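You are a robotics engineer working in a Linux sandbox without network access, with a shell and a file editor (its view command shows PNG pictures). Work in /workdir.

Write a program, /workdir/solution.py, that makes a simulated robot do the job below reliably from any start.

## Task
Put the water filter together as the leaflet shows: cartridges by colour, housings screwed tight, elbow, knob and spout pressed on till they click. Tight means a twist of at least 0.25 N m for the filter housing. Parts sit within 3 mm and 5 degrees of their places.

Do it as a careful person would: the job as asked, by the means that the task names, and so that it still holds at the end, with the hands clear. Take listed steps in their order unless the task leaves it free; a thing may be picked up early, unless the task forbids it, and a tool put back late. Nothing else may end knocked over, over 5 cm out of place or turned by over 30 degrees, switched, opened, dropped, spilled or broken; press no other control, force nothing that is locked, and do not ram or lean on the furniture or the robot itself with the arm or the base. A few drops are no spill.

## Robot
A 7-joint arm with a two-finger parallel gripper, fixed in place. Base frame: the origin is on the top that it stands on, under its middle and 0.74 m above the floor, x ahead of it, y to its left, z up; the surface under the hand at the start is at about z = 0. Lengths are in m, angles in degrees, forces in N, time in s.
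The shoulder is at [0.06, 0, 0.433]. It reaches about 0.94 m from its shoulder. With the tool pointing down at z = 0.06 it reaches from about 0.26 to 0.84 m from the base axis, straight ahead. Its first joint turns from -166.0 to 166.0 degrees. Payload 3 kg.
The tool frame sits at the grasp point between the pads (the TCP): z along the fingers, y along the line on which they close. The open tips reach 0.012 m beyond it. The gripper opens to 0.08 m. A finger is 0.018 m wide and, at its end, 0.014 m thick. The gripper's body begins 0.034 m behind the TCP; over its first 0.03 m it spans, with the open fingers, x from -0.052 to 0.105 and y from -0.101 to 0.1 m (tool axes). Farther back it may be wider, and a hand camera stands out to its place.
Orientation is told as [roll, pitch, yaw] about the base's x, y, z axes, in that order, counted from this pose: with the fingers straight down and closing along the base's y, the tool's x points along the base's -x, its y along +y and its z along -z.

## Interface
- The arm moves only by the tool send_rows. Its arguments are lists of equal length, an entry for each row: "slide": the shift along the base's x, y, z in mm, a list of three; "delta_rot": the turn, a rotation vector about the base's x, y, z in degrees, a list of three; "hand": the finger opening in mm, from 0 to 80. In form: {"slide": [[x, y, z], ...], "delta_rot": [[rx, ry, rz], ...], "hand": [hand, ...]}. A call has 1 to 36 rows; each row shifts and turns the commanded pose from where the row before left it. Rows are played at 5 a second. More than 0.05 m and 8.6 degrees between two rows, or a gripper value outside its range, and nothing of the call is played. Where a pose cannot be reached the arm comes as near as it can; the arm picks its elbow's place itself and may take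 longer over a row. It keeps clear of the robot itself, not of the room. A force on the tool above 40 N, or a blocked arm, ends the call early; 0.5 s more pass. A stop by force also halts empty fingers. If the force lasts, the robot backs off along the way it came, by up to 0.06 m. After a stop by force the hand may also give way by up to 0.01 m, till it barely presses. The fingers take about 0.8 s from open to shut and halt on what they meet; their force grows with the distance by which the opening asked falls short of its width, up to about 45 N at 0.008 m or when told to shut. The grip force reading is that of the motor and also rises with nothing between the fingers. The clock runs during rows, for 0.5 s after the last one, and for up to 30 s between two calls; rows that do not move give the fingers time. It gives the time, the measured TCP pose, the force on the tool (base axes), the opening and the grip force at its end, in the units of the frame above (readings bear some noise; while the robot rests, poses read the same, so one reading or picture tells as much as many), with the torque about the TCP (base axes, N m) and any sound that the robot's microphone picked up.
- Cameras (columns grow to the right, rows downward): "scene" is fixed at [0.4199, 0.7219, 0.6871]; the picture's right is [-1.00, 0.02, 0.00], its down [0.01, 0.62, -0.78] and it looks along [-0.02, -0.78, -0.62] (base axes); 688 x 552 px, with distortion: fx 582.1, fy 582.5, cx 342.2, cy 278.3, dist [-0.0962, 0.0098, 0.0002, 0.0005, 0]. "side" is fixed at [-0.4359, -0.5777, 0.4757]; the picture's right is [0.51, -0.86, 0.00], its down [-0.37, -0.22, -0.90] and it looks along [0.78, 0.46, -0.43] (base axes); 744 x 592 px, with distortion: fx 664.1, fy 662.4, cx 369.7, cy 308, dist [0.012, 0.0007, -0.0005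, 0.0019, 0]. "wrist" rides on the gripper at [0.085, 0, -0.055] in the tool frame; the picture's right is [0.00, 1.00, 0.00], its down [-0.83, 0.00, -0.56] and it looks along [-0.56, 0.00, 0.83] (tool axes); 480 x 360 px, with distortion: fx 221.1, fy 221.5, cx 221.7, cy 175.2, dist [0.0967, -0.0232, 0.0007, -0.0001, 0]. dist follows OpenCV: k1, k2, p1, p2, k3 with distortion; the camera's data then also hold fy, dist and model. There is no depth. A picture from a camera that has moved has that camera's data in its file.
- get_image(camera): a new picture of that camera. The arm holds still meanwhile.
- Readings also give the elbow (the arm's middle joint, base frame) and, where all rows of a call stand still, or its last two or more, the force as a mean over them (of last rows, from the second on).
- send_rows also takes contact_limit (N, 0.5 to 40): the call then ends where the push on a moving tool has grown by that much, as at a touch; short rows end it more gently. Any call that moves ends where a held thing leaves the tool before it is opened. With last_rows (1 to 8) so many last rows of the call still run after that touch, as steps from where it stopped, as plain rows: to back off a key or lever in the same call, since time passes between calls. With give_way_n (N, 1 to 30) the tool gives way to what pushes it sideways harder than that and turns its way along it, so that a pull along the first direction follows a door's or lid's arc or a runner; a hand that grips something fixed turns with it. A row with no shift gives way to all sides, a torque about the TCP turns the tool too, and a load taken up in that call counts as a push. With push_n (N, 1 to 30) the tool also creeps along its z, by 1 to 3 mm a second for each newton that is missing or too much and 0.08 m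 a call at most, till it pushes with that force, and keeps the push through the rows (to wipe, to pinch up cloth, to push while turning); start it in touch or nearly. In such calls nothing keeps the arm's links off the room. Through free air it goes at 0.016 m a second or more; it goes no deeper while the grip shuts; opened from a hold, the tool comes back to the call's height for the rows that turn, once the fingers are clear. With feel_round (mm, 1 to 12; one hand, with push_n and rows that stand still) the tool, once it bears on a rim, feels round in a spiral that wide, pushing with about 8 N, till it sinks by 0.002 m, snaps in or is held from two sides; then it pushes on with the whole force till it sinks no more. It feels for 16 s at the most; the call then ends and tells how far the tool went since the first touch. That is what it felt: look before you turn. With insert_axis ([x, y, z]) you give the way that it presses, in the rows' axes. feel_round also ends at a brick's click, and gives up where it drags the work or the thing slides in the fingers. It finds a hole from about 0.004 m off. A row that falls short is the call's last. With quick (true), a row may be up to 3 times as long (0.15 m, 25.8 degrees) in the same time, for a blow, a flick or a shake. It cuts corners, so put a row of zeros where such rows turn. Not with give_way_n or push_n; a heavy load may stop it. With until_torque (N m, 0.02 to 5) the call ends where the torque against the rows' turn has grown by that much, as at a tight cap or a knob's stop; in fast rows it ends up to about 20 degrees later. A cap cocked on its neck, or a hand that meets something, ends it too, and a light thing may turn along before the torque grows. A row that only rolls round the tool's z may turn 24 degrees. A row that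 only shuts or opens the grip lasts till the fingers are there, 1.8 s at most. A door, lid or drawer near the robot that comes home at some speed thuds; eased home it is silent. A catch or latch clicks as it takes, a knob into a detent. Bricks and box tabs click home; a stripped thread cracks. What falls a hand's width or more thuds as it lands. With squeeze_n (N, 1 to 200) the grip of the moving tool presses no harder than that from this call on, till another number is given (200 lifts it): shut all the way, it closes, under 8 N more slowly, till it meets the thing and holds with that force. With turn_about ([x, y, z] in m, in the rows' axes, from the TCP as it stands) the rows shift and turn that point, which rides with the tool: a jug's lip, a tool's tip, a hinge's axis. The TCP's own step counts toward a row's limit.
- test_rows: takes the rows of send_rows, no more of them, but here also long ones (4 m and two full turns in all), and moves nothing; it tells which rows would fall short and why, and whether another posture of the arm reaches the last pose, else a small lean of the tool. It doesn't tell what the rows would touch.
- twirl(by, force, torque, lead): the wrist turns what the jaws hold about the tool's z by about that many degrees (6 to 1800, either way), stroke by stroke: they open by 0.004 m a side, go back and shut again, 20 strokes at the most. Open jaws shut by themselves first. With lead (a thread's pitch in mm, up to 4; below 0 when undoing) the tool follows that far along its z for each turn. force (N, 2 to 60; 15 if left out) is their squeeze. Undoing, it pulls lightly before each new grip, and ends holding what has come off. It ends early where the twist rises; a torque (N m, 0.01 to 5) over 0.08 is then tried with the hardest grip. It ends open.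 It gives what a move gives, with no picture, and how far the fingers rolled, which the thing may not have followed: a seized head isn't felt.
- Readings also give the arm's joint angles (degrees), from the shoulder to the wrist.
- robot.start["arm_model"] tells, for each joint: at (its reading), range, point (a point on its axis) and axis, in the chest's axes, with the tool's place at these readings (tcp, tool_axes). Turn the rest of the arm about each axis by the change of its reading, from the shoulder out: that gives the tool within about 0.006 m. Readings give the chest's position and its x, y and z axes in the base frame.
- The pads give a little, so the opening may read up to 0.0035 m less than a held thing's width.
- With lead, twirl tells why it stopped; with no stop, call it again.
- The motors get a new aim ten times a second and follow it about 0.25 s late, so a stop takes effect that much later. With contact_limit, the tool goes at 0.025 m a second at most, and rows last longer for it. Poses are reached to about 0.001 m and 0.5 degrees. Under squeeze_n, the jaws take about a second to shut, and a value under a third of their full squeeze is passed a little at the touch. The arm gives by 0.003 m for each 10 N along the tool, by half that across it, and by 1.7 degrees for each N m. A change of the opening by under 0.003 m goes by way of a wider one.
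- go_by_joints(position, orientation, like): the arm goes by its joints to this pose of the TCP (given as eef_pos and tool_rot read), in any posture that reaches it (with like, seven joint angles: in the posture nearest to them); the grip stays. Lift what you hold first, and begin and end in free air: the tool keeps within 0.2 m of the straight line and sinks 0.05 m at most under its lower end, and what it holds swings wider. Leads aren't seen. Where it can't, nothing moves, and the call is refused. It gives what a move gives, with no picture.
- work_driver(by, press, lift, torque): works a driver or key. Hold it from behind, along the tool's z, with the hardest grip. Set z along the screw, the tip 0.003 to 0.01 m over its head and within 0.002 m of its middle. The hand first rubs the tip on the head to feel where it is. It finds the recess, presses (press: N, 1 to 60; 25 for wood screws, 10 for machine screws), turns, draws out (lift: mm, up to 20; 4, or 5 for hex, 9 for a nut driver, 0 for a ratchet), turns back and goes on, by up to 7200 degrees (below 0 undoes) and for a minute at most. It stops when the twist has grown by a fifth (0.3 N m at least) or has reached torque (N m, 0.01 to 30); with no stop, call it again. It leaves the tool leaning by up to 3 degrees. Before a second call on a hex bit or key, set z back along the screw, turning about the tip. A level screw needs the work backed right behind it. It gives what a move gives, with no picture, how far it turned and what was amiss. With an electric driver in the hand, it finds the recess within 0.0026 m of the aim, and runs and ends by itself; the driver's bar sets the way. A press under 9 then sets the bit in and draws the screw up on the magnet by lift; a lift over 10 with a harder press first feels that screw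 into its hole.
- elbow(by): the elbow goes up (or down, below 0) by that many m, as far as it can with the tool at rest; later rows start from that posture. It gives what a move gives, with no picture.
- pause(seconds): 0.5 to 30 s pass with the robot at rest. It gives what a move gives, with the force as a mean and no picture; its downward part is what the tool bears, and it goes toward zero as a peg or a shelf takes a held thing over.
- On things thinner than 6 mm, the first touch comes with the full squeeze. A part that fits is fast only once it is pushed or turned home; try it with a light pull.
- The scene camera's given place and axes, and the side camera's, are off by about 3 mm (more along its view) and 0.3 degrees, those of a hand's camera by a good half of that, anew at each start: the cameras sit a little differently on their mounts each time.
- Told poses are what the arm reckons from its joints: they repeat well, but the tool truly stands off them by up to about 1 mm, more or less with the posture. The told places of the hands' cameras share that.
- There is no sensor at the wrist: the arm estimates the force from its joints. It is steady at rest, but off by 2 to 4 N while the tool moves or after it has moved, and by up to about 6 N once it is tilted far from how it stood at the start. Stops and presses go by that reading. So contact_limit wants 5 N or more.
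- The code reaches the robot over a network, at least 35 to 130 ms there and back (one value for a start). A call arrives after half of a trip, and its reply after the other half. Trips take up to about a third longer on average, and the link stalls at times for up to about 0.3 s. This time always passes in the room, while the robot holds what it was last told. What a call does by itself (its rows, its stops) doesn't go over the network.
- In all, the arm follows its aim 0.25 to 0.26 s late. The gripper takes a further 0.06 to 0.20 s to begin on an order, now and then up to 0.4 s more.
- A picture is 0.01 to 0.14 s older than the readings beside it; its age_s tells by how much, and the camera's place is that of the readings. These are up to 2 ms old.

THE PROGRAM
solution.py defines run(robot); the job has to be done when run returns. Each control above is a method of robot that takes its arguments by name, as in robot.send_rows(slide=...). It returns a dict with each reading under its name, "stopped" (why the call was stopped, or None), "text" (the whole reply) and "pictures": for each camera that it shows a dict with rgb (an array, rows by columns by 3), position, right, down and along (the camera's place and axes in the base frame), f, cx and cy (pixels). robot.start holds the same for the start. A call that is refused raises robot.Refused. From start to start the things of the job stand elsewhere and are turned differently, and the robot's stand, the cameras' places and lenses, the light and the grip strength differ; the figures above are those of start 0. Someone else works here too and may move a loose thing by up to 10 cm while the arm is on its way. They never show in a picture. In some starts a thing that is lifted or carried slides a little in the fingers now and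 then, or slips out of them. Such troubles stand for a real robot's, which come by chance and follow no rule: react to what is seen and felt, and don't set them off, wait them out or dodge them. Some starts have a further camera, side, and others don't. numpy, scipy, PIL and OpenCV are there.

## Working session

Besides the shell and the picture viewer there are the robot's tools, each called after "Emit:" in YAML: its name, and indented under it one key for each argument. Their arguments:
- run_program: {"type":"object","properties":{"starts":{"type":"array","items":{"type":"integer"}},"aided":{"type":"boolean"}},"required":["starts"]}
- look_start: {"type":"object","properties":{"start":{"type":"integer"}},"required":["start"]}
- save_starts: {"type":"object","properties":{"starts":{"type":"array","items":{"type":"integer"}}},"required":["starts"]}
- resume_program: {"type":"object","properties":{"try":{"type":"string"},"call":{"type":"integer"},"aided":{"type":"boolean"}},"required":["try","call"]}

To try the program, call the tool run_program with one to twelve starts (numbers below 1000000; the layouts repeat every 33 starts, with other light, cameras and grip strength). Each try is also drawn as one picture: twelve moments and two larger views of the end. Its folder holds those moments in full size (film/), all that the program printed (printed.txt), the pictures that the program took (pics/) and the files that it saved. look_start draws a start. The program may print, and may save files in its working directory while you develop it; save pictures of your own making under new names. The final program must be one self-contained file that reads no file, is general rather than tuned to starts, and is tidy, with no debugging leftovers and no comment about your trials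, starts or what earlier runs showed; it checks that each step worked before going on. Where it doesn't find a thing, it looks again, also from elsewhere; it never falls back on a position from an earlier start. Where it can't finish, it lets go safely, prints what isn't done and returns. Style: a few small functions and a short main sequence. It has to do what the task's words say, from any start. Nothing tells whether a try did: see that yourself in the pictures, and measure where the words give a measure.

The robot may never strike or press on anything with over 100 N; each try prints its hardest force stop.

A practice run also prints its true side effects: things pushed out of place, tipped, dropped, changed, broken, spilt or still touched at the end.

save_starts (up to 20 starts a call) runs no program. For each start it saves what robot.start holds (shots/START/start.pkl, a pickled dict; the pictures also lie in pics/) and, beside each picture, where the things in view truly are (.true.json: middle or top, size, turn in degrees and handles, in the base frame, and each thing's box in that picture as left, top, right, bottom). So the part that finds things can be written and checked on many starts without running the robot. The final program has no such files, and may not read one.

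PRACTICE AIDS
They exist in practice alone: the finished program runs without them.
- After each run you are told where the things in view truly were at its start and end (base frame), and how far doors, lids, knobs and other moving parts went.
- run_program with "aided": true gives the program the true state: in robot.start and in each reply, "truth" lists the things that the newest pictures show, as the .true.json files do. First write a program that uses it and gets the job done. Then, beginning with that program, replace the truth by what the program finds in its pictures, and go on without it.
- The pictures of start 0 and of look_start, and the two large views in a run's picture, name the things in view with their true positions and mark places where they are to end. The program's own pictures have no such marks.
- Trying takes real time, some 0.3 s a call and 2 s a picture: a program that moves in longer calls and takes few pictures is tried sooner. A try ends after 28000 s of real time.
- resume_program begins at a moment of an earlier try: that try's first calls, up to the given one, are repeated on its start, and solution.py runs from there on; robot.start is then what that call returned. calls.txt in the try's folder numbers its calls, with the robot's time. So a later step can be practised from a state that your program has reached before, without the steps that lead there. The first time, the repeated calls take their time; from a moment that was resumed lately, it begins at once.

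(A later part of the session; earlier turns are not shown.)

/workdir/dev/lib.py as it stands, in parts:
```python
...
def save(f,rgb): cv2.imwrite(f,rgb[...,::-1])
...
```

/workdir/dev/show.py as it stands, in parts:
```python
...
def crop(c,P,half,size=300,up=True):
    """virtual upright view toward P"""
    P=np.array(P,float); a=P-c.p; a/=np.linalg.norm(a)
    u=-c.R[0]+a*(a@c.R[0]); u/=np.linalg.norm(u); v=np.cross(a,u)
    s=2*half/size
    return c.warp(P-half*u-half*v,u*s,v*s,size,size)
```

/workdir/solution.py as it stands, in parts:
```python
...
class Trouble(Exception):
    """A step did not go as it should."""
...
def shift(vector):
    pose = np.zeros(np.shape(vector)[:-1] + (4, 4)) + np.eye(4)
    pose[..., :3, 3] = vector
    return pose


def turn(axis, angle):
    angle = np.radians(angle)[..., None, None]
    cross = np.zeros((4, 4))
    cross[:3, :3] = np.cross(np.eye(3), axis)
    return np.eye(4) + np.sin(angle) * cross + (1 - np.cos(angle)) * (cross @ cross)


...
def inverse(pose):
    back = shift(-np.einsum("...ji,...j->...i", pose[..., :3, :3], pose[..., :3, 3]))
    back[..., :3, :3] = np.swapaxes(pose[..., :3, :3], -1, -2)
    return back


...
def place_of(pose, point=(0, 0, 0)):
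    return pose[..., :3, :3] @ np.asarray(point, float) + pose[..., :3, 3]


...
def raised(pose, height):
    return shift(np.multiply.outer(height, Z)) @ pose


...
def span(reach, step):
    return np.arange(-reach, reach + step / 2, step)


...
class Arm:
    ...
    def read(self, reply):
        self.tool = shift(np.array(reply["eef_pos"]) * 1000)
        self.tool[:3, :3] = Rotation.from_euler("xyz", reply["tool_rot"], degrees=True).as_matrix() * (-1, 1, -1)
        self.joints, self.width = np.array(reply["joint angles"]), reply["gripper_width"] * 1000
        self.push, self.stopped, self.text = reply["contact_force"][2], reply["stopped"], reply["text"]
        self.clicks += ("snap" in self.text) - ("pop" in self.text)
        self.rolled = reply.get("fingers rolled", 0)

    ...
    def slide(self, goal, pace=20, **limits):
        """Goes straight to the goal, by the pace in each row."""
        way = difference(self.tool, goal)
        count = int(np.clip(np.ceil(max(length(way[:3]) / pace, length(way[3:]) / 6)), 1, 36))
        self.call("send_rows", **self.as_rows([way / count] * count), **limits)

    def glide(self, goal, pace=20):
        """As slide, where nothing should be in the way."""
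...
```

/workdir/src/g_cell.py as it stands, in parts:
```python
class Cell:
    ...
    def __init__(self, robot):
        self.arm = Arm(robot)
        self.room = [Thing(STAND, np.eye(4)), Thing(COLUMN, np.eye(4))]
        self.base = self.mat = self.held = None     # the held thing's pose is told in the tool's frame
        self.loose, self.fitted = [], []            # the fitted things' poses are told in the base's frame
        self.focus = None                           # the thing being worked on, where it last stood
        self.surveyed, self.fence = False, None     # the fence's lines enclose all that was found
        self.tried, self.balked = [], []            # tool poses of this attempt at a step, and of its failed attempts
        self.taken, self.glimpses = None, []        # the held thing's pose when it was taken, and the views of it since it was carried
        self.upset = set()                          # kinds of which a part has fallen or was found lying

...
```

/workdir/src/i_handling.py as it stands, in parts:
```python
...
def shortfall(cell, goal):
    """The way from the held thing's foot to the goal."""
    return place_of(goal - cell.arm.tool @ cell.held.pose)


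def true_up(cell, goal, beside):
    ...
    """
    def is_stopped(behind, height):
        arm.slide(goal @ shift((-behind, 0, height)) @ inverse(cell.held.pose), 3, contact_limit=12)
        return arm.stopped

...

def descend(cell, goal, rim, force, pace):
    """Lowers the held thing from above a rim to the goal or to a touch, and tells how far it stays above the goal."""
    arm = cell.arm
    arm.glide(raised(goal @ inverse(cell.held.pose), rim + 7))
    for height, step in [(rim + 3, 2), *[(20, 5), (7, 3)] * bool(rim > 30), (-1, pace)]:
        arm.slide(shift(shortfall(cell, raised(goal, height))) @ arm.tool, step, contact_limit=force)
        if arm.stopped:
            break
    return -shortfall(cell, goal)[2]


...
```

Emit:
run_program:
  starts: [178,171]
  aided: true

```text
start 178: the program crashed; ended at 223 s after 135 calls; force stops 0; side effects: none; picture: runs/031_start178/film.png
truly, at the start (base frame, m): filter base middle [0.488, 0.053, 0.032], turned 140.0 degrees; housing seal middle [0.225, -0.085, 0.018], turned -134.0 degrees; white sediment cartridge middle [0.691, 0.086, 0.048], turned 170.0 degrees; cartridge stopper middle [0.274, 0.01, 0.012], turned -106.0 degrees; housing seal middle [0.289, -0.148, 0.018], turned -134.0 degrees; black carbon cartridge middle [0.774, 0.036, 0.048], turned 59.0 degrees; cartridge stopper middle [0.41, -0.067, 0.012], turned -25.0 degrees; housing seal middle [0.353, -0.211, 0.018], turned -134.0 degrees; orange ceramic cartridge middle [0.481, 0.23, 0.048], turned -3.0 degrees; cartridge stopper middle [0.368, -0.433, 0.012], turned -61.0 degrees; inlet screen middle [0.441, -0.218, 0.014], turned 99.0 degrees; filter housing middle [0.56, 0.283, 0.065], turned -63.0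 degrees; filter housing middle [0.698, 0.238, 0.065], turned -123.0 degrees; filter housing middle [0.765, 0.179, 0.065], turned -156.0 degrees; swan neck spout middle [0.301, -0.286, 0.102], turned 135.0 degrees; flow knob middle [0.042, -0.305, 0.01], turned 49.0 degrees
truly, at the end (base frame, m): filter base middle [0.488, 0.052, 0.032], turned 140.0 degrees; housing seal middle [0.225, -0.085, 0.018], turned -134.0 degrees; white sediment cartridge middle [0.691, 0.086, 0.048], turned 170.0 degrees; cartridge stopper middle [0.274, 0.01, 0.012], turned -106.0 degrees; housing seal middle [0.289, -0.148, 0.018], turned -134.0 degrees; black carbon cartridge middle [0.774, 0.036, 0.048], turned 59.0 degrees; cartridge stopper middle [0.41, -0.067, 0.012], turned -25.0 degrees; housing seal middle [0.353, -0.211, 0.018], turned -134.0 degrees; orange ceramic cartridge middle [0.481, 0.23, 0.048], turned -3.0 degrees; cartridge stopper middle [0.368, -0.433, 0.012], turned -61.0 degrees; inlet screen middle [0.441, -0.218, 0.014], turned 99.0 degrees; filter housing middle [0.56, 0.283, 0.065], turned -63.0 degrees; filter housing middle [0.698, 0.238, 0.065], turned -123.0 degrees; filter housing middle [0.765, 0.179, 0.065], turned -156.0 degrees; swan neck spout middle [0.382, 0.16, 0.123], turned 141.0 degrees; flow knob middle [0.042, -0.305, 0.01], turned 49.0 degrees
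trued [ 8.5  0.   0.2 -0.   3.3  0. ] from taken [12.4 -0.4  3.5 -0.   5.   0.3] t 147.8
trued [ 8.3  0.  -0.3 -0.   3.2  0. ] from taken [20.7 -0.4  3.2 -0.   8.2  0.3] t 147.8
done, clicks 1
Traceback (most recent call last):
  File "solution.py", line 75, in run
    raise RuntimeError('end of experiment')
RuntimeError: end of experiment

start 171: the program crashed; ended at 204 s after 127 calls; force stops 0; side effects: none; picture: runs/031_start171/film.png
truly, at the start (base frame, m): filter base middle [0.263, 0.399, 0.032], turned 179.0 degrees; housing seal middle [0.206, 0.168, 0.018], turned -94.0 degrees; white sediment cartridge middle [0.295, 0.591, 0.048], turned -128.0 degrees; cartridge stopper middle [0.409, 0.248, 0.012], turned -168.0 degrees; housing seal middle [0.296, 0.162, 0.018], turned -94.0 degrees; black carbon cartridge middle [0.446, 0.525, 0.048], turned 65.0 degrees; cartridge stopper middle [0.48, 0.339, 0.012], turned -1.0 degrees; housing seal middle [0.385, 0.156, 0.018], turned -94.0 degrees; orange ceramic cartridge middle [0.172, 0.547, 0.048], turned -127.0 degrees; cartridge stopper middle [0.223, 0.298, 0.012], turned -166.0 degrees; inlet screen middle [0.376, -0.047, 0.014], turned -146.0 degrees; filter housing middle [0.181, 0.654, 0.065], turned -118.0 degrees; filter housing middle [0.291, 0.685, 0.065], turned -81.0 degrees; filter housing middle [0.416, 0.736, 0.065], turned -92.0 degrees; inlet elbow middle [0.211, -0.086, 0.018], turned -108.0 degrees; swan neck spout middle [0.395, 0.065, 0.102], turned 176.0 degrees
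truly, at the end (base frame, m): filter base middle [0.263, 0.399, 0.032], turned 179.0 degrees; housing seal middle [0.206, 0.168, 0.018], turned -94.0 degrees; white sediment cartridge middle [0.295, 0.591, 0.048], turned -128.0 degrees; cartridge stopper middle [0.409, 0.248, 0.012], turned -168.0 degrees; housing seal middle [0.296, 0.162, 0.018], turned -94.0 degrees; black carbon cartridge middle [0.446, 0.525, 0.048], turned 65.0 degrees; cartridge stopper middle [0.48, 0.339, 0.012], turned -1.0 degrees; housing seal middle [0.385, 0.156, 0.018], turned -94.0 degrees; orange ceramic cartridge middle [0.172, 0.547, 0.048], turned -127.0 degrees; cartridge stopper middle [0.223, 0.298, 0.012], turned -166.0 degrees; inlet screen middle [0.376, -0.047, 0.014], turned -146.0 degrees; filter housing middle [0.181, 0.654, 0.065], turned -118.0 degrees; filter housing middle [0.291, 0.685, 0.065], turned -81.0 degrees; filter housing middle [0.416, 0.736, 0.065], turned -92.0 degrees; inlet elbow middle [0.211, -0.086, 0.018], turned -108.0 degrees; swan neck spout middle [0.113, 0.417, 0.123], turned 179.0 degrees
trued [ 8.7  0.  -0.6 -0.   3.3 -0. ] from taken [13.3  0.3  5.3 -0.   5.1  0.1] t 151.7
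trued [ 7.4  0.  -0.9 -0.   2.8  0. ] from taken [20.7  0.3  4.4 -0.   7.9  0.1] t 151.7
done, clicks 1
Traceback (most recent call last):
  File "solution.py", line 75, in run
    raise RuntimeError('end of experiment')
RuntimeError: end of experiment
```

```bash
cd /workdir; cp tmp/final_0635.py solution.py
```

```text
(no output)
```

```bash
cd /workdir; python3 - <<'E'
f='/workdir/src/i_handling.py'; s=open(f).read()
a=s.index("    def is_stopped(behind, height):"); b=s.index("def descend(")
s=s[:a]+'''    def tool_for(behind, height):
        return goal @ shift((-behind, 0, height)) @ inverse(cell.held.pose)

    arm = cell.arm
    for height in 45, 2:
        arm.slide(tool_for(beside + 15, height), 3, contact_limit=12)
    if arm.stopped:
        cell.held.pose = inverse(arm.tool) @ raised(arm.tool @ cell.held.pose, shortfall(cell, goal)[2] - 4)
    arm.glide(tool_for(beside + 15, 8), 3)
    arm.slide(tool_for(beside - 8, 8), 3, contact_limit=12)
    if arm.stopped:
        raise Trouble("something is in the spout's way")
    poses = turn(Y, span(10, .1)) @ cell.held.pose
    cell.held.pose = poses[np.abs(place_of(inverse(goal) @ arm.tool @ poses, 9 * Z)[:, 0] + beside).argmin()]
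    for behind in beside + 5, 0:
        arm.glide(tool_for(behind, 35), 8)


'''+s[b:]
open(f,'w').write(s)
f='/workdir/src/g_cell.py'; s=open(f).read()
open(f,'w').write(s.replace("and the views of it since it was carried","and the latest views of it"))
E
python3 dev/mk.py final; cp solution.py tmp/final_0818.py; diff tmp/final_0635.py solution.py; OMP_NUM_THREADS=1 timeout 60 python3 -c "import solution; print('ok')"
```

```text
916c916
<         self.taken, self.glimpses = None, []        # the held thing's pose when it was taken, and the views of it since
---
>         self.taken, self.glimpses = None, []        # the held thing's pose when it was taken, and the latest views of it
933c933
<         self.taken, self.glimpses = twist(miss * (1, 0, 1, 0, 1, 1)) @ inverse(grip), []
---
>         self.taken = twist(miss * (1, 0, 1, 0, 1, 1)) @ inverse(grip)
1290a1291
>     cell.glimpses = []
1300c1301,1307
<     """Chrome shows poorly how far the spout has swung, so its peg is swung to a known place: beside its socket, touching it."""
---
>     """Chrome shows poorly how far the spout has swung, so its peg is swung to a known place: beside its socket, touching it.
> 
>     If it meets the floor beside the socket on its way down, that tells how far it has slid in the fingers.
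>     """
>     def tool_for(behind, height):
>         return goal @ shift((-behind, 0, height)) @ inverse(cell.held.pose)
> 
1302,1305c1309,1316
<     for behind, height in (beside + 15, 35), (beside + 15, 8), (beside - 8, 8):
<         arm.slide(goal @ shift((-behind, 0, height)) @ inverse(cell.held.pose), 3, contact_limit=12)
<         if arm.stopped:
<             raise Trouble("something is in the spout's way")
---
>     for height in 45, 2:
>         arm.slide(tool_for(beside + 15, height), 3, contact_limit=12)
>     if arm.stopped:
>         cell.held.pose = inverse(arm.tool) @ raised(arm.tool @ cell.held.pose, shortfall(cell, goal)[2] - 4)
>     arm.glide(tool_for(beside + 15, 8), 3)
>     arm.slide(tool_for(beside - 8, 8), 3, contact_limit=12)
>     if arm.stopped:
>         raise Trouble("something is in the spout's way")
1309c1320
<         arm.glide(goal @ shift((-behind, 0, 35)) @ inverse(cell.held.pose), 8)
---
>         arm.glide(tool_for(behind, 35), 8)
1339c1350
<     arm.glide(raised(aim() @ inverse(cell.held.pose), rim + HEADROOM))
---
>     arm.glide(raised(aim() @ inverse(cell.held.pose), rim + HEADROOM + 15 * (kind is SPOUT)))
ok
```

Emit:
run_program:
  starts: [178,181,182,183,184,185,186]

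```text
start 178: the program ran to its end; ended at 1427 s after 815 calls; force stops 0; side effects: none; picture: runs/032_start178/film.png
truly, at the start (base frame, m): filter base middle [0.488, 0.053, 0.032], turned 140.0 degrees; housing seal middle [0.225, -0.085, 0.018], turned -134.0 degrees; white sediment cartridge middle [0.691, 0.086, 0.048], turned 170.0 degrees; cartridge stopper middle [0.274, 0.01, 0.012], turned -106.0 degrees; housing seal middle [0.289, -0.148, 0.018], turned -134.0 degrees; black carbon cartridge middle [0.774, 0.036, 0.048], turned 59.0 degrees; cartridge stopper middle [0.41, -0.067, 0.012], turned -25.0 degrees; housing seal middle [0.353, -0.211, 0.018], turned -134.0 degrees; orange ceramic cartridge middle [0.481, 0.23, 0.048], turned -3.0 degrees; cartridge stopper middle [0.368, -0.433, 0.012], turned -61.0 degrees; inlet screen middle [0.441, -0.218, 0.014], turned 99.0 degrees; filter housing middle [0.56, 0.283, 0.065], turned -63.0 degrees; filter housing middle [0.698, 0.238, 0.065], turned -123.0 degrees; filter housing middle [0.765, 0.179, 0.065], turned -156.0 degrees; swan neck spout middle [0.301, -0.286, 0.102], turned 135.0 degrees; flow knob middle [0.042, -0.305, 0.01], turned 49.0 degrees
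truly, at the end (base frame, m): filter base middle [0.489, 0.051, 0.032], turned 140.0 degrees; housing seal middle [0.545, -0.015, 0.034], turned -100.0 degrees; white sediment cartridge middle [0.546, -0.015, 0.096], turned 164.0 degrees; cartridge stopper middle [0.546, -0.015, 0.146], turned -118.0 degrees; housing seal middle [0.479, 0.04, 0.034], turned -85.0 degrees; black carbon cartridge middle [0.48, 0.04, 0.096], turned -165.0 degrees; cartridge stopper middle [0.48, 0.041, 0.146], turned -62.0 degrees; housing seal middle [0.414, 0.096, 0.034], turned -72.0 degrees; orange ceramic cartridge middle [0.414, 0.096, 0.096], turned 101.0 degrees; cartridge stopper middle [0.414, 0.096, 0.146], turned 23.0 degrees; inlet screen middle [0.596, -0.054, 0.052], turned 19.0 degrees; filter housing middle [0.545, -0.015, 0.101], turned -99.0 degrees; filter housing middle [0.48, 0.04, 0.101], turned 52.0 degrees; filter housing middle [0.414, 0.096, 0.101], turned 31.0 degrees; inlet elbow middle [0.59, -0.062, 0.063], turned 140.0 degrees; swan neck spout middle [0.383, 0.159, 0.123], turned 141.0 degrees
Attempt 1: the hand was stopped: stopped in row 6: the held thing left the tool; the commanded pose is now the measured one.
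Attempt 1: the hand was stopped: stopped in row 6: the held thing left the tool; the commanded pose is now the measured one.
The filter is put together.

start 181: the program ran to its end; ended at 2019 s after 1175 calls; force stops 0; side effects: none; picture: runs/032_start181/film.png
truly, at the start (base frame, m): filter base middle [0.289, 0.265, 0.032], turned 3.0 degrees; housing seal middle [0.23, -0.046, 0.018], turned -82.0 degrees; white sediment cartridge middle [0.424, 0.447, 0.048], turned 130.0 degrees; cartridge stopper middle [0.269, -0.276, 0.012], turned 71.0 degrees; housing seal middle [0.319, -0.034, 0.018], turned -82.0 degrees; black carbon cartridge middle [0.352, 0.395, 0.048], turned 37.0 degrees; cartridge stopper middle [0.34, 0.124, 0.012], turned -149.0 degrees; housing seal middle [0.408, -0.022, 0.018], turned -82.0 degrees; orange ceramic cartridge middle [0.11, 0.45, 0.048], turned 43.0 degrees; cartridge stopper middle [0.509, -0.175, 0.012], turned 165.0 degrees; inlet screen middle [0.27, -0.153, 0.017], turned 145.0 degrees; filter housing middle [0.24, 0.48, 0.065], turned -65.0 degrees; filter housing middle [0.249, 0.588, 0.065], turned -102.0 degrees; filter housing middle [0.338, 0.551, 0.065], turned 107.0 degrees; swan neck spout middle [0.435, -0.11, 0.102], turned -172.0 degrees; flow knob middle [0.321, -0.162, 0.018], turned 60.0 degrees
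truly, at the end (base frame, m): filter base middle [0.27, 0.294, 0.032], turned -13.0 degrees; housing seal middle [0.189, 0.326, 0.034], turned -12.0 degrees; white sediment cartridge middle [0.189, 0.327, 0.096], turned -147.0 degrees; cartridge stopper middle [0.273, 0.307, 0.146], turned 173.0 degrees; housing seal middle [0.274, 0.307, 0.034], turned -17.0 degrees; black carbon cartridge middle [0.273, 0.307, 0.096], turned 113.0 degrees; cartridge stopper middle [0.189, 0.326, 0.146], turned -111.0 degrees; housing seal middle [0.357, 0.288, 0.034], turned -108.0 degrees; orange ceramic cartridge middle [0.357, 0.289, 0.096], turned 78.0 degrees; cartridge stopper middle [0.357, 0.289, 0.146], turned -119.0 degrees; inlet screen middle [0.127, 0.339, 0.052], turned 81.0 degrees; filter housing middle [0.189, 0.326, 0.101], turned -50.0 degrees; filter housing middle [0.357, 0.288, 0.101], turned 117.0 degrees; filter housing middle [0.273, 0.307, 0.101], turned 118.0 degrees; inlet elbow middle [0.129, 0.347, 0.063], turned -13.0 degrees; swan neck spout middle [0.413, 0.247, 0.123], turned -13.0 degrees
Attempt 1: no screen was found.
Attempt 2: no screen was found.
The filter is put together.

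start 182: the program ran to its end; ended at 1376 s after 768 calls; force stops 0; side effects: none; picture: runs/032_start182/film.png
truly, at the start (base frame, m): filter base middle [0.332, 0.213, 0.032], turned -84.0 degrees; housing seal middle [0.225, -0.052, 0.018], turned -90.0 degrees; white sediment cartridge middle [0.305, 0.446, 0.048], turned 64.0 degrees; cartridge stopper middle [0.261, -0.288, 0.012], turned -62.0 degrees; housing seal middle [0.315, -0.052, 0.018], turned -90.0 degrees; black carbon cartridge middle [0.387, 0.486, 0.048], turned 37.0 degrees; cartridge stopper middle [0.321, -0.295, 0.012], turned -121.0 degrees; housing seal middle [0.405, -0.052, 0.018], turned -90.0 degrees; orange ceramic cartridge middle [0.167, 0.434, 0.048], turned 63.0 degrees; cartridge stopper middle [0.461, 0.188, 0.012], turned 4.0 degrees; inlet screen middle [0.474, -0.128, 0.014], turned -153.0 degrees; filter housing middle [0.175, 0.579, 0.065], turned -146.0 degrees; filter housing middle [0.3, 0.548, 0.065], turned 93.0 degrees; filter housing middle [0.502, 0.467, 0.065], turned -109.0 degrees; inlet elbow middle [0.275, -0.208, 0.026], turned 168.0 degrees; swan neck spout middle [0.42, -0.142, 0.102], turned 180.0 degrees
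truly, at the end (base frame, m): filter base middle [0.347, 0.213, 0.032], turned -77.0 degrees; housing seal middle [0.341, 0.3, 0.034], turned -49.0 degrees; white sediment cartridge middle [0.341, 0.3, 0.096], turned -135.0 degrees; cartridge stopper middle [0.34, 0.3, 0.146], turned -27.0 degrees; housing seal middle [0.361, 0.216, 0.034], turned -63.0 degrees; black carbon cartridge middle [0.36, 0.216, 0.096], turned -13.0 degrees; cartridge stopper middle [0.36, 0.217, 0.146], turned 23.0 degrees; housing seal middle [0.38, 0.133, 0.034], turned -82.0 degrees; orange ceramic cartridge middle [0.38, 0.132, 0.096], turned -42.0 degrees; cartridge stopper middle [0.38, 0.132, 0.146], turned 9.0 degrees; inlet screen middle [0.325, 0.363, 0.052], turned -107.0 degrees; filter housing middle [0.341, 0.3, 0.101], turned 179.0 degrees; filter housing middle [0.361, 0.217, 0.101], turned 83.0 degrees; filter housing middle [0.38, 0.133, 0.101], turned -155.0 degrees; inlet elbow middle [0.333, 0.364, 0.063], turned -77.0 degrees; swan neck spout middle [0.367, 0.064, 0.123], turned -77.0 degrees
The filter is put together.

start 183: the program ran to its end; ended at 1504 s after 866 calls; force stops 0; side effects: none; picture: runs/032_start183/film.png
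truly, at the start (base frame, m): filter base middle [0.392, 0.012, 0.032], turned -135.0 degrees; housing seal middle [0.193, -0.125, 0.018], turned -135.0 degrees; white sediment cartridge middle [0.606, 0.158, 0.048], turned 44.0 degrees; cartridge stopper middle [0.144, -0.364, 0.012], turned 68.0 degrees; housing seal middle [0.257, -0.189, 0.018], turned -135.0 degrees; black carbon cartridge middle [0.573, -0.061, 0.048], turned -85.0 degrees; cartridge stopper middle [0.352, -0.35, 0.012], turned 67.0 degrees; housing seal middle [0.32, -0.253, 0.018], turned -135.0 degrees; orange ceramic cartridge middle [0.547, 0.181, 0.048], turned 53.0 degrees; cartridge stopper middle [0.153, -0.239, 0.02], turned -148.0 degrees; inlet screen middle [0.018, -0.148, 0.014], turned -88.0 degrees; filter housing middle [0.601, 0.32, 0.065], turned 142.0 degrees; filter housing middle [0.695, 0.217, 0.065], turned -112.0 degrees; filter housing middle [0.741, 0.079, 0.065], turned -139.0 degrees; inlet elbow middle [0.09, -0.312, 0.018], turned -85.0 degrees; swan neck spout middle [0.267, -0.327, 0.102], turned 135.0 degrees
truly, at the end (base frame, m): filter base middle [0.44, -0.021, 0.032], turned -128.0 degrees; housing seal middle [0.504, 0.038, 0.034], turned 3.0 degrees; white sediment cartridge middle [0.504, 0.038, 0.096], turned 57.0 degrees; cartridge stopper middle [0.451, -0.029, 0.146], turned 169.0 degrees; housing seal middle [0.451, -0.03, 0.034], turned -87.0 degrees; black carbon cartridge middle [0.451, -0.029, 0.096], turned 98.0 degrees; cartridge stopper middle [0.398, -0.098, 0.146], turned 88.0 degrees; housing seal middle [0.398, -0.098, 0.034], turned -138.0 degrees; orange ceramic cartridge middle [0.398, -0.098, 0.096], turned 44.0 degrees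; cartridge stopper middle [0.505, 0.037, 0.146], turned -65.0 degrees; inlet screen middle [0.542, 0.089, 0.052], turned 36.0 degrees; filter housing middle [0.505, 0.038, 0.101], turned -113.0 degrees; filter housing middle [0.451, -0.03, 0.101], turned 119.0 degrees; filter housing middle [0.398, -0.097, 0.101], turned 67.0 degrees; inlet elbow middle [0.55, 0.084, 0.063], turned -129.0 degrees; swan neck spout middle [0.337, -0.13, 0.123], turned -128.0 degrees
The filter is put together.

start 184: the program ran to its end; ended at 1361 s after 782 calls; force stops 1, the hardest at 40 N; side effects: none; picture: runs/032_start184/film.png
truly, at the start (base frame, m): filter base middle [0.322, -0.091, 0.032], turned -140.0 degrees; housing seal middle [0.089, -0.203, 0.018], turned -140.0 degrees; white sediment cartridge middle [0.512, 0.07, 0.048], turned -48.0 degrees; cartridge stopper middle [0.109, -0.536, 0.012], turned 108.0 degrees; housing seal middle [0.147, -0.272, 0.018], turned -140.0 degrees; black carbon cartridge middle [0.545, -0.037, 0.048], turned 136.0 degrees; cartridge stopper middle [0.391, -0.522, 0.012], turned 80.0 degrees; housing seal middle [0.205, -0.34, 0.018], turned -140.0 degrees; orange ceramic cartridge middle [0.315, 0.089, 0.048], turned 140.0 degrees; cartridge stopper middle [0.262, -0.411, 0.012], turned -120.0 degrees; inlet screen middle [0.126, -0.354, 0.022], turned 134.0 degrees; filter housing middle [0.42, 0.155, 0.065], turned -63.0 degrees; filter housing middle [0.589, 0.1, 0.065], turned -18.0 degrees; filter housing middle [0.673, 0.03, 0.065], turned 93.0 degrees; inlet elbow middle [-0.069, -0.355, 0.018], turned 64.0 degrees; swan neck spout middle [0.146, -0.41, 0.102], turned 130.0 degrees
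truly, at the end (base frame, m): filter base middle [0.375, -0.106, 0.032], turned -118.0 degrees; housing seal middle [0.428, -0.037, 0.034], turned -105.0 degrees; white sediment cartridge middle [0.428, -0.037, 0.096], turned 118.0 degrees; cartridge stopper middle [0.387, -0.112, 0.146], turned 157.0 degrees; housing seal middle [0.387, -0.113, 0.034], turned -116.0 degrees; black carbon cartridge middle [0.387, -0.112, 0.096], turned 15.0 degrees; cartridge stopper middle [0.346, -0.187, 0.146], turned -156.0 degrees; housing seal middle [0.346, -0.188, 0.034], turned -124.0 degrees; orange ceramic cartridge middle [0.347, -0.187, 0.096], turned 57.0 degrees; cartridge stopper middle [0.428, -0.036, 0.146], turned -134.0 degrees; inlet screen middle [0.457, 0.02, 0.052], turned -12.0 degrees; filter housing middle [0.428, -0.037, 0.101], turned -123.0 degrees; filter housing middle [0.387, -0.112, 0.101], turned 170.0 degrees; filter housing middle [0.346, -0.188, 0.101], turned -9.0 degrees; inlet elbow middle [0.465, 0.016, 0.063], turned -118.0 degrees; swan neck spout middle [0.291, -0.231, 0.123], turned -118.0 degrees
The filter is put together.

start 185: the program ran to its end; ended at 1886 s after 1104 calls; force stops 0; side effects: none; picture: runs/032_start185/film.png
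truly, at the start (base frame, m): filter base middle [0.232, 0.139, 0.032], turned 106.0 degrees; housing seal middle [0.157, -0.15, 0.018], turned -86.0 degrees; white sediment cartridge middle [0.422, 0.38, 0.048], turned 154.0 degrees; cartridge stopper middle [0.462, -0.127, 0.012], turned -136.0 degrees; housing seal middle [0.246, -0.144, 0.018], turned -86.0 degrees; black carbon cartridge middle [0.426, 0.28, 0.048], turned -21.0 degrees; cartridge stopper middle [0.29, -0.375, 0.012], turned -133.0 degrees; housing seal middle [0.336, -0.138, 0.018], turned -86.0 degrees; orange ceramic cartridge middle [0.132, 0.369, 0.048], turned 6.0 degrees; cartridge stopper middle [0.457, 0.079, 0.012], turned -24.0 degrees; inlet screen middle [0.452, -0.315, 0.014], turned -95.0 degrees; filter housing middle [0.181, 0.468, 0.065], turned 79.0 degrees; filter housing middle [0.298, 0.484, 0.065], turned 160.0 degrees; filter housing middle [0.5, 0.437, 0.065], turned 8.0 degrees; inlet elbow middle [0.221, -0.283, 0.026], turned -176.0 degrees; swan neck spout middle [0.357, -0.227, 0.102], turned -176.0 degrees
truly, at the end (base frame, m): filter base middle [0.321, 0.241, 0.032], turned 129.0 degrees; housing seal middle [0.364, 0.166, 0.034], turned -45.0 degrees; white sediment cartridge middle [0.364, 0.165, 0.096], turned -57.0 degrees; cartridge stopper middle [0.309, 0.232, 0.146], turned -76.0 degrees; housing seal middle [0.31, 0.232, 0.034], turned -34.0 degrees; black carbon cartridge middle [0.31, 0.232, 0.096], turned 45.0 degrees; cartridge stopper middle [0.256, 0.299, 0.146], turned -137.0 degrees; housing seal middle [0.256, 0.299, 0.034], turned -120.0 degrees; orange ceramic cartridge middle [0.256, 0.299, 0.096], turned -4.0 degrees; cartridge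 stopper middle [0.364, 0.166, 0.146], turned 47.0 degrees; inlet screen middle [0.406, 0.117, 0.052], turned -46.0 degrees; filter housing middle [0.364, 0.165, 0.101], turned -120.0 degrees; filter housing middle [0.31, 0.232, 0.101], turned 154.0 degrees; filter housing middle [0.256, 0.299, 0.101], turned 79.0 degrees; inlet elbow middle [0.399, 0.111, 0.063], turned 128.0 degrees; swan neck spout middle [0.238, 0.367, 0.123], turned 128.0 degrees
Attempt 1: the hand was stopped: stopped in row 4: the held thing left the tool; the commanded pose is now the measured one.
Attempt 1: the arm was stopped: the held thing left the tool; the commanded pose is now the measured one.
Attempt 2: the stopper is not where it was.
The filter is put together.

start 186: the program ran to its end; ended at 1918 s after 1178 calls; force stops 2, the hardest at 40 N; side effects: none; picture: runs/032_start186/film.png
truly, at the start (base frame, m): filter base middle [0.244, 0.15, 0.032], turned -92.0 degrees; housing seal middle [0.175, -0.102, 0.018], turned -90.0 degrees; white sediment cartridge middle [0.228, 0.4, 0.048], turned 175.0 degrees; cartridge stopper middle [0.054, -0.196, 0.012], turned 161.0 degrees; housing seal middle [0.265, -0.102, 0.018], turned -90.0 degrees; black carbon cartridge middle [0.309, 0.392, 0.048], turned 109.0 degrees; cartridge stopper middle [0.359, 0.157, 0.012], turned 25.0 degrees; housing seal middle [0.355, -0.102, 0.018], turned -90.0 degrees; orange ceramic cartridge middle [0.069, 0.284, 0.048], turned -86.0 degrees; cartridge stopper middle [0.323, -0.325, 0.012], turned 87.0 degrees; inlet screen middle [0.537, -0.177, 0.014], turned 103.0 degrees; filter housing middle [0.084, 0.441, 0.065], turned -120.0 degrees; filter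 housing middle [0.232, 0.496, 0.065], turned -159.0 degrees; filter housing middle [0.335, 0.489, 0.065], turned -57.0 degrees; inlet elbow middle [0.242, -0.315, 0.018], turned 44.0 degrees; swan neck spout middle [0.37, -0.192, 0.102], turned 180.0 degrees
truly, at the end (base frame, m): filter base middle [0.219, 0.316, 0.032], turned -47.0 degrees; housing seal middle [0.17, 0.389, 0.034], turned 40.0 degrees; white sediment cartridge middle [0.17, 0.389, 0.096], turned -172.0 degrees; cartridge stopper middle [0.17, 0.389, 0.146], turned -79.0 degrees; housing seal middle [0.229, 0.326, 0.034], turned -21.0 degrees; black carbon cartridge middle [0.229, 0.326, 0.096], turned -73.0 degrees; cartridge stopper middle [0.228, 0.326, 0.146], turned 118.0 degrees; housing seal middle [0.288, 0.263, 0.034], turned -21.0 degrees; orange ceramic cartridge middle [0.288, 0.263, 0.096], turned -149.0 degrees; cartridge stopper middle [0.288, 0.263, 0.146], turned -146.0 degrees; inlet screen middle [0.125, 0.434, 0.052], turned -96.0 degrees; filter housing middle [0.17, 0.389, 0.101], turned -135.0 degrees; filter housing middle [0.229, 0.326, 0.101], turned 72.0 degrees; filter housing middle [0.288, 0.263, 0.101], turned -100.0 degrees; inlet elbow middle [0.131, 0.44, 0.063], turned -46.0 degrees; swan neck spout middle [0.311, 0.198, 0.123], turned -47.0 degrees
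Attempt 1: the hand was stopped: stopped in row 6: the held thing left the tool; the commanded pose is now the measured one.
Attempt 2: the grip missed the black cartridge.
Attempt 1: the hand was stopped: stopped in row 4: the force on the tool passed its limit at 40 N (the readings are from after the stop); the commanded pose is now the measured one.
Attempt 2: the hand was stopped: stopped in row 4: the force on the tool passed its limit at 40 N (the readings are from after the stop); the commanded pose is now the measured one.
Attempt 3: the spout is not where it was.
The filter is put together.
```

```bash
cd /workdir; for d in runs/032_*; do echo $d; cat $d/printed.txt; done
```

```text
runs/032_start178
Attempt 1: the hand was stopped: stopped in row 6: the held thing left the tool; the commanded pose is now the measured one.
Attempt 1: the hand was stopped: stopped in row 6: the held thing left the tool; the commanded pose is now the measured one.
The filter is put together.
runs/032_start181
Attempt 1: no screen was found.
Attempt 2: no screen was found.
The filter is put together.
runs/032_start182
The filter is put together.
runs/032_start183
The filter is put together.
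runs/032_start184
The filter is put together.
runs/032_start185
Attempt 1: the hand was stopped: stopped in row 4: the held thing left the tool; the commanded pose is now the measured one.
Attempt 1: the arm was stopped: the held thing left the tool; the commanded pose is now the measured one.
Attempt 2: the stopper is not where it was.
The filter is put together.
runs/032_start186
Attempt 1: the hand was stopped: stopped in row 6: the held thing left the tool; the commanded pose is now the measured one.
Attempt 2: the grip missed the black cartridge.
Attempt 1: the hand was stopped: stopped in row 4: the force on the tool passed its limit at 40 N (the readings are from after the stop); the commanded pose is now the measured one.
Attempt 2: the hand was stopped: stopped in row 4: the force on the tool passed its limit at 40 N (the readings are from after the stop); the commanded pose is now the measured one.
Attempt 3: the spout is not where it was.
The filter is put together.
```

```bash
cd /workdir; cmp solution.py tmp/final_0818.py && echo final; timeout 20 python3 - <<'E'
import glob
from PIL import Image,ImageDraw
ds=['runs/030_start%d'%n for n in (179,180,193,201)]+sorted(glob.glob('runs/032_*'))
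im=Image.new('RGB',(1920,1440))
for i,d in enumerate(ds):
    fs=sorted(glob.glob(d+'/pics/*_wrist.png'),key=lambda f:int(f.split('/')[-1].split('_')[0]))
    for j in (0,1):
        p=Image.open(fs[-1-j]).convert('RGB').crop((110,90,340,320)).resize((320,360)); ImageDraw.Draw(p).text((5,5),d[5:],fill=(255,0,0))
        k=2*i+j; im.paste(p,(320*(k%6),360*(k//6)))
im.save('tmp/a.png')
E
```

```text
final
```

View /workdir/tmp/a.png

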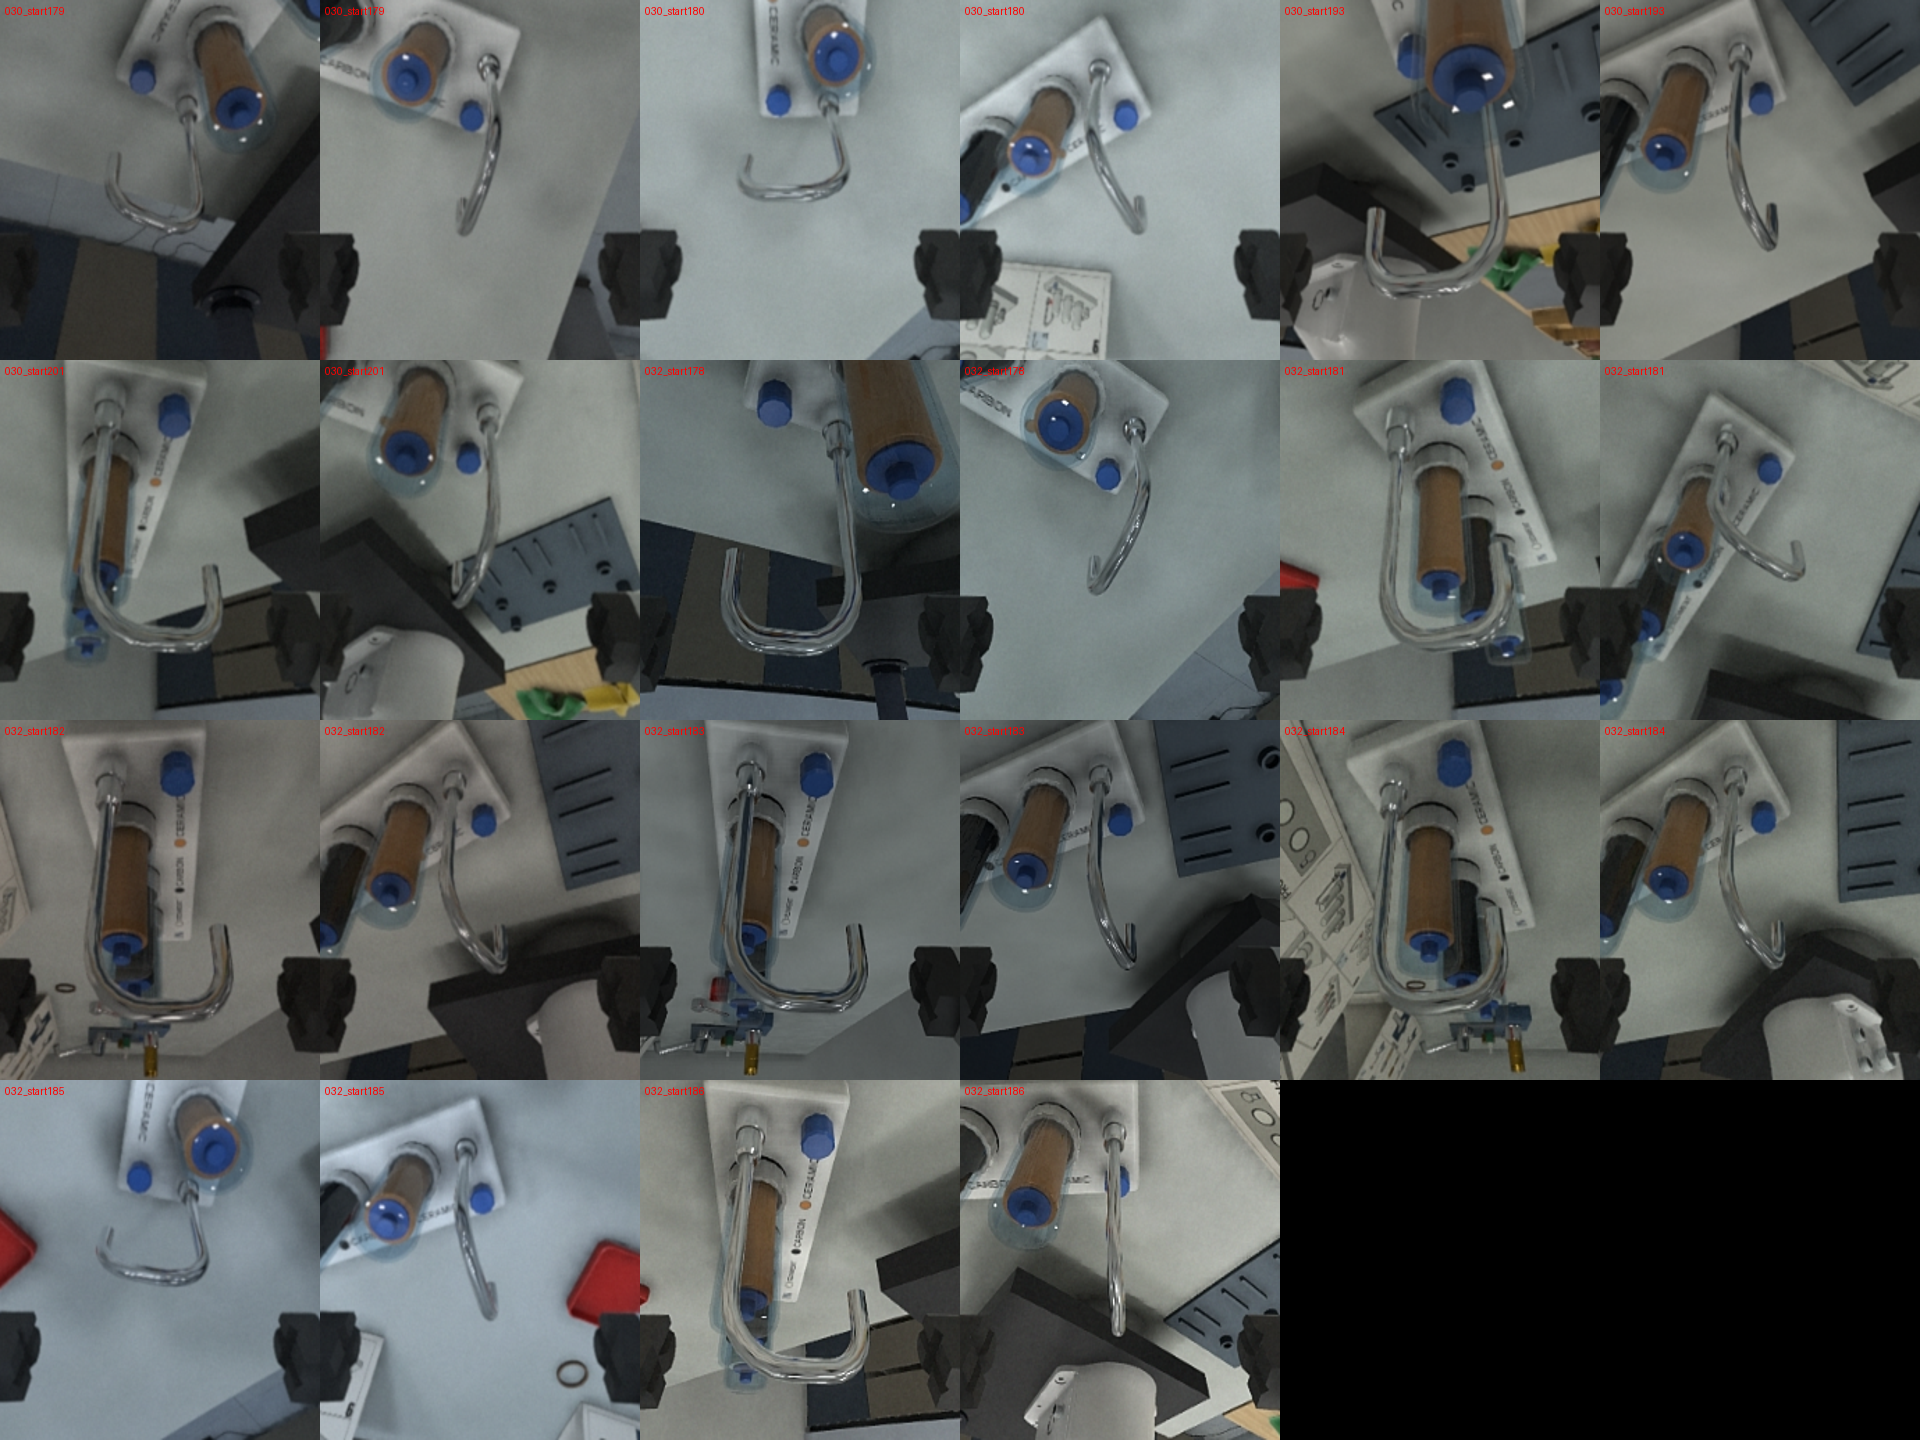

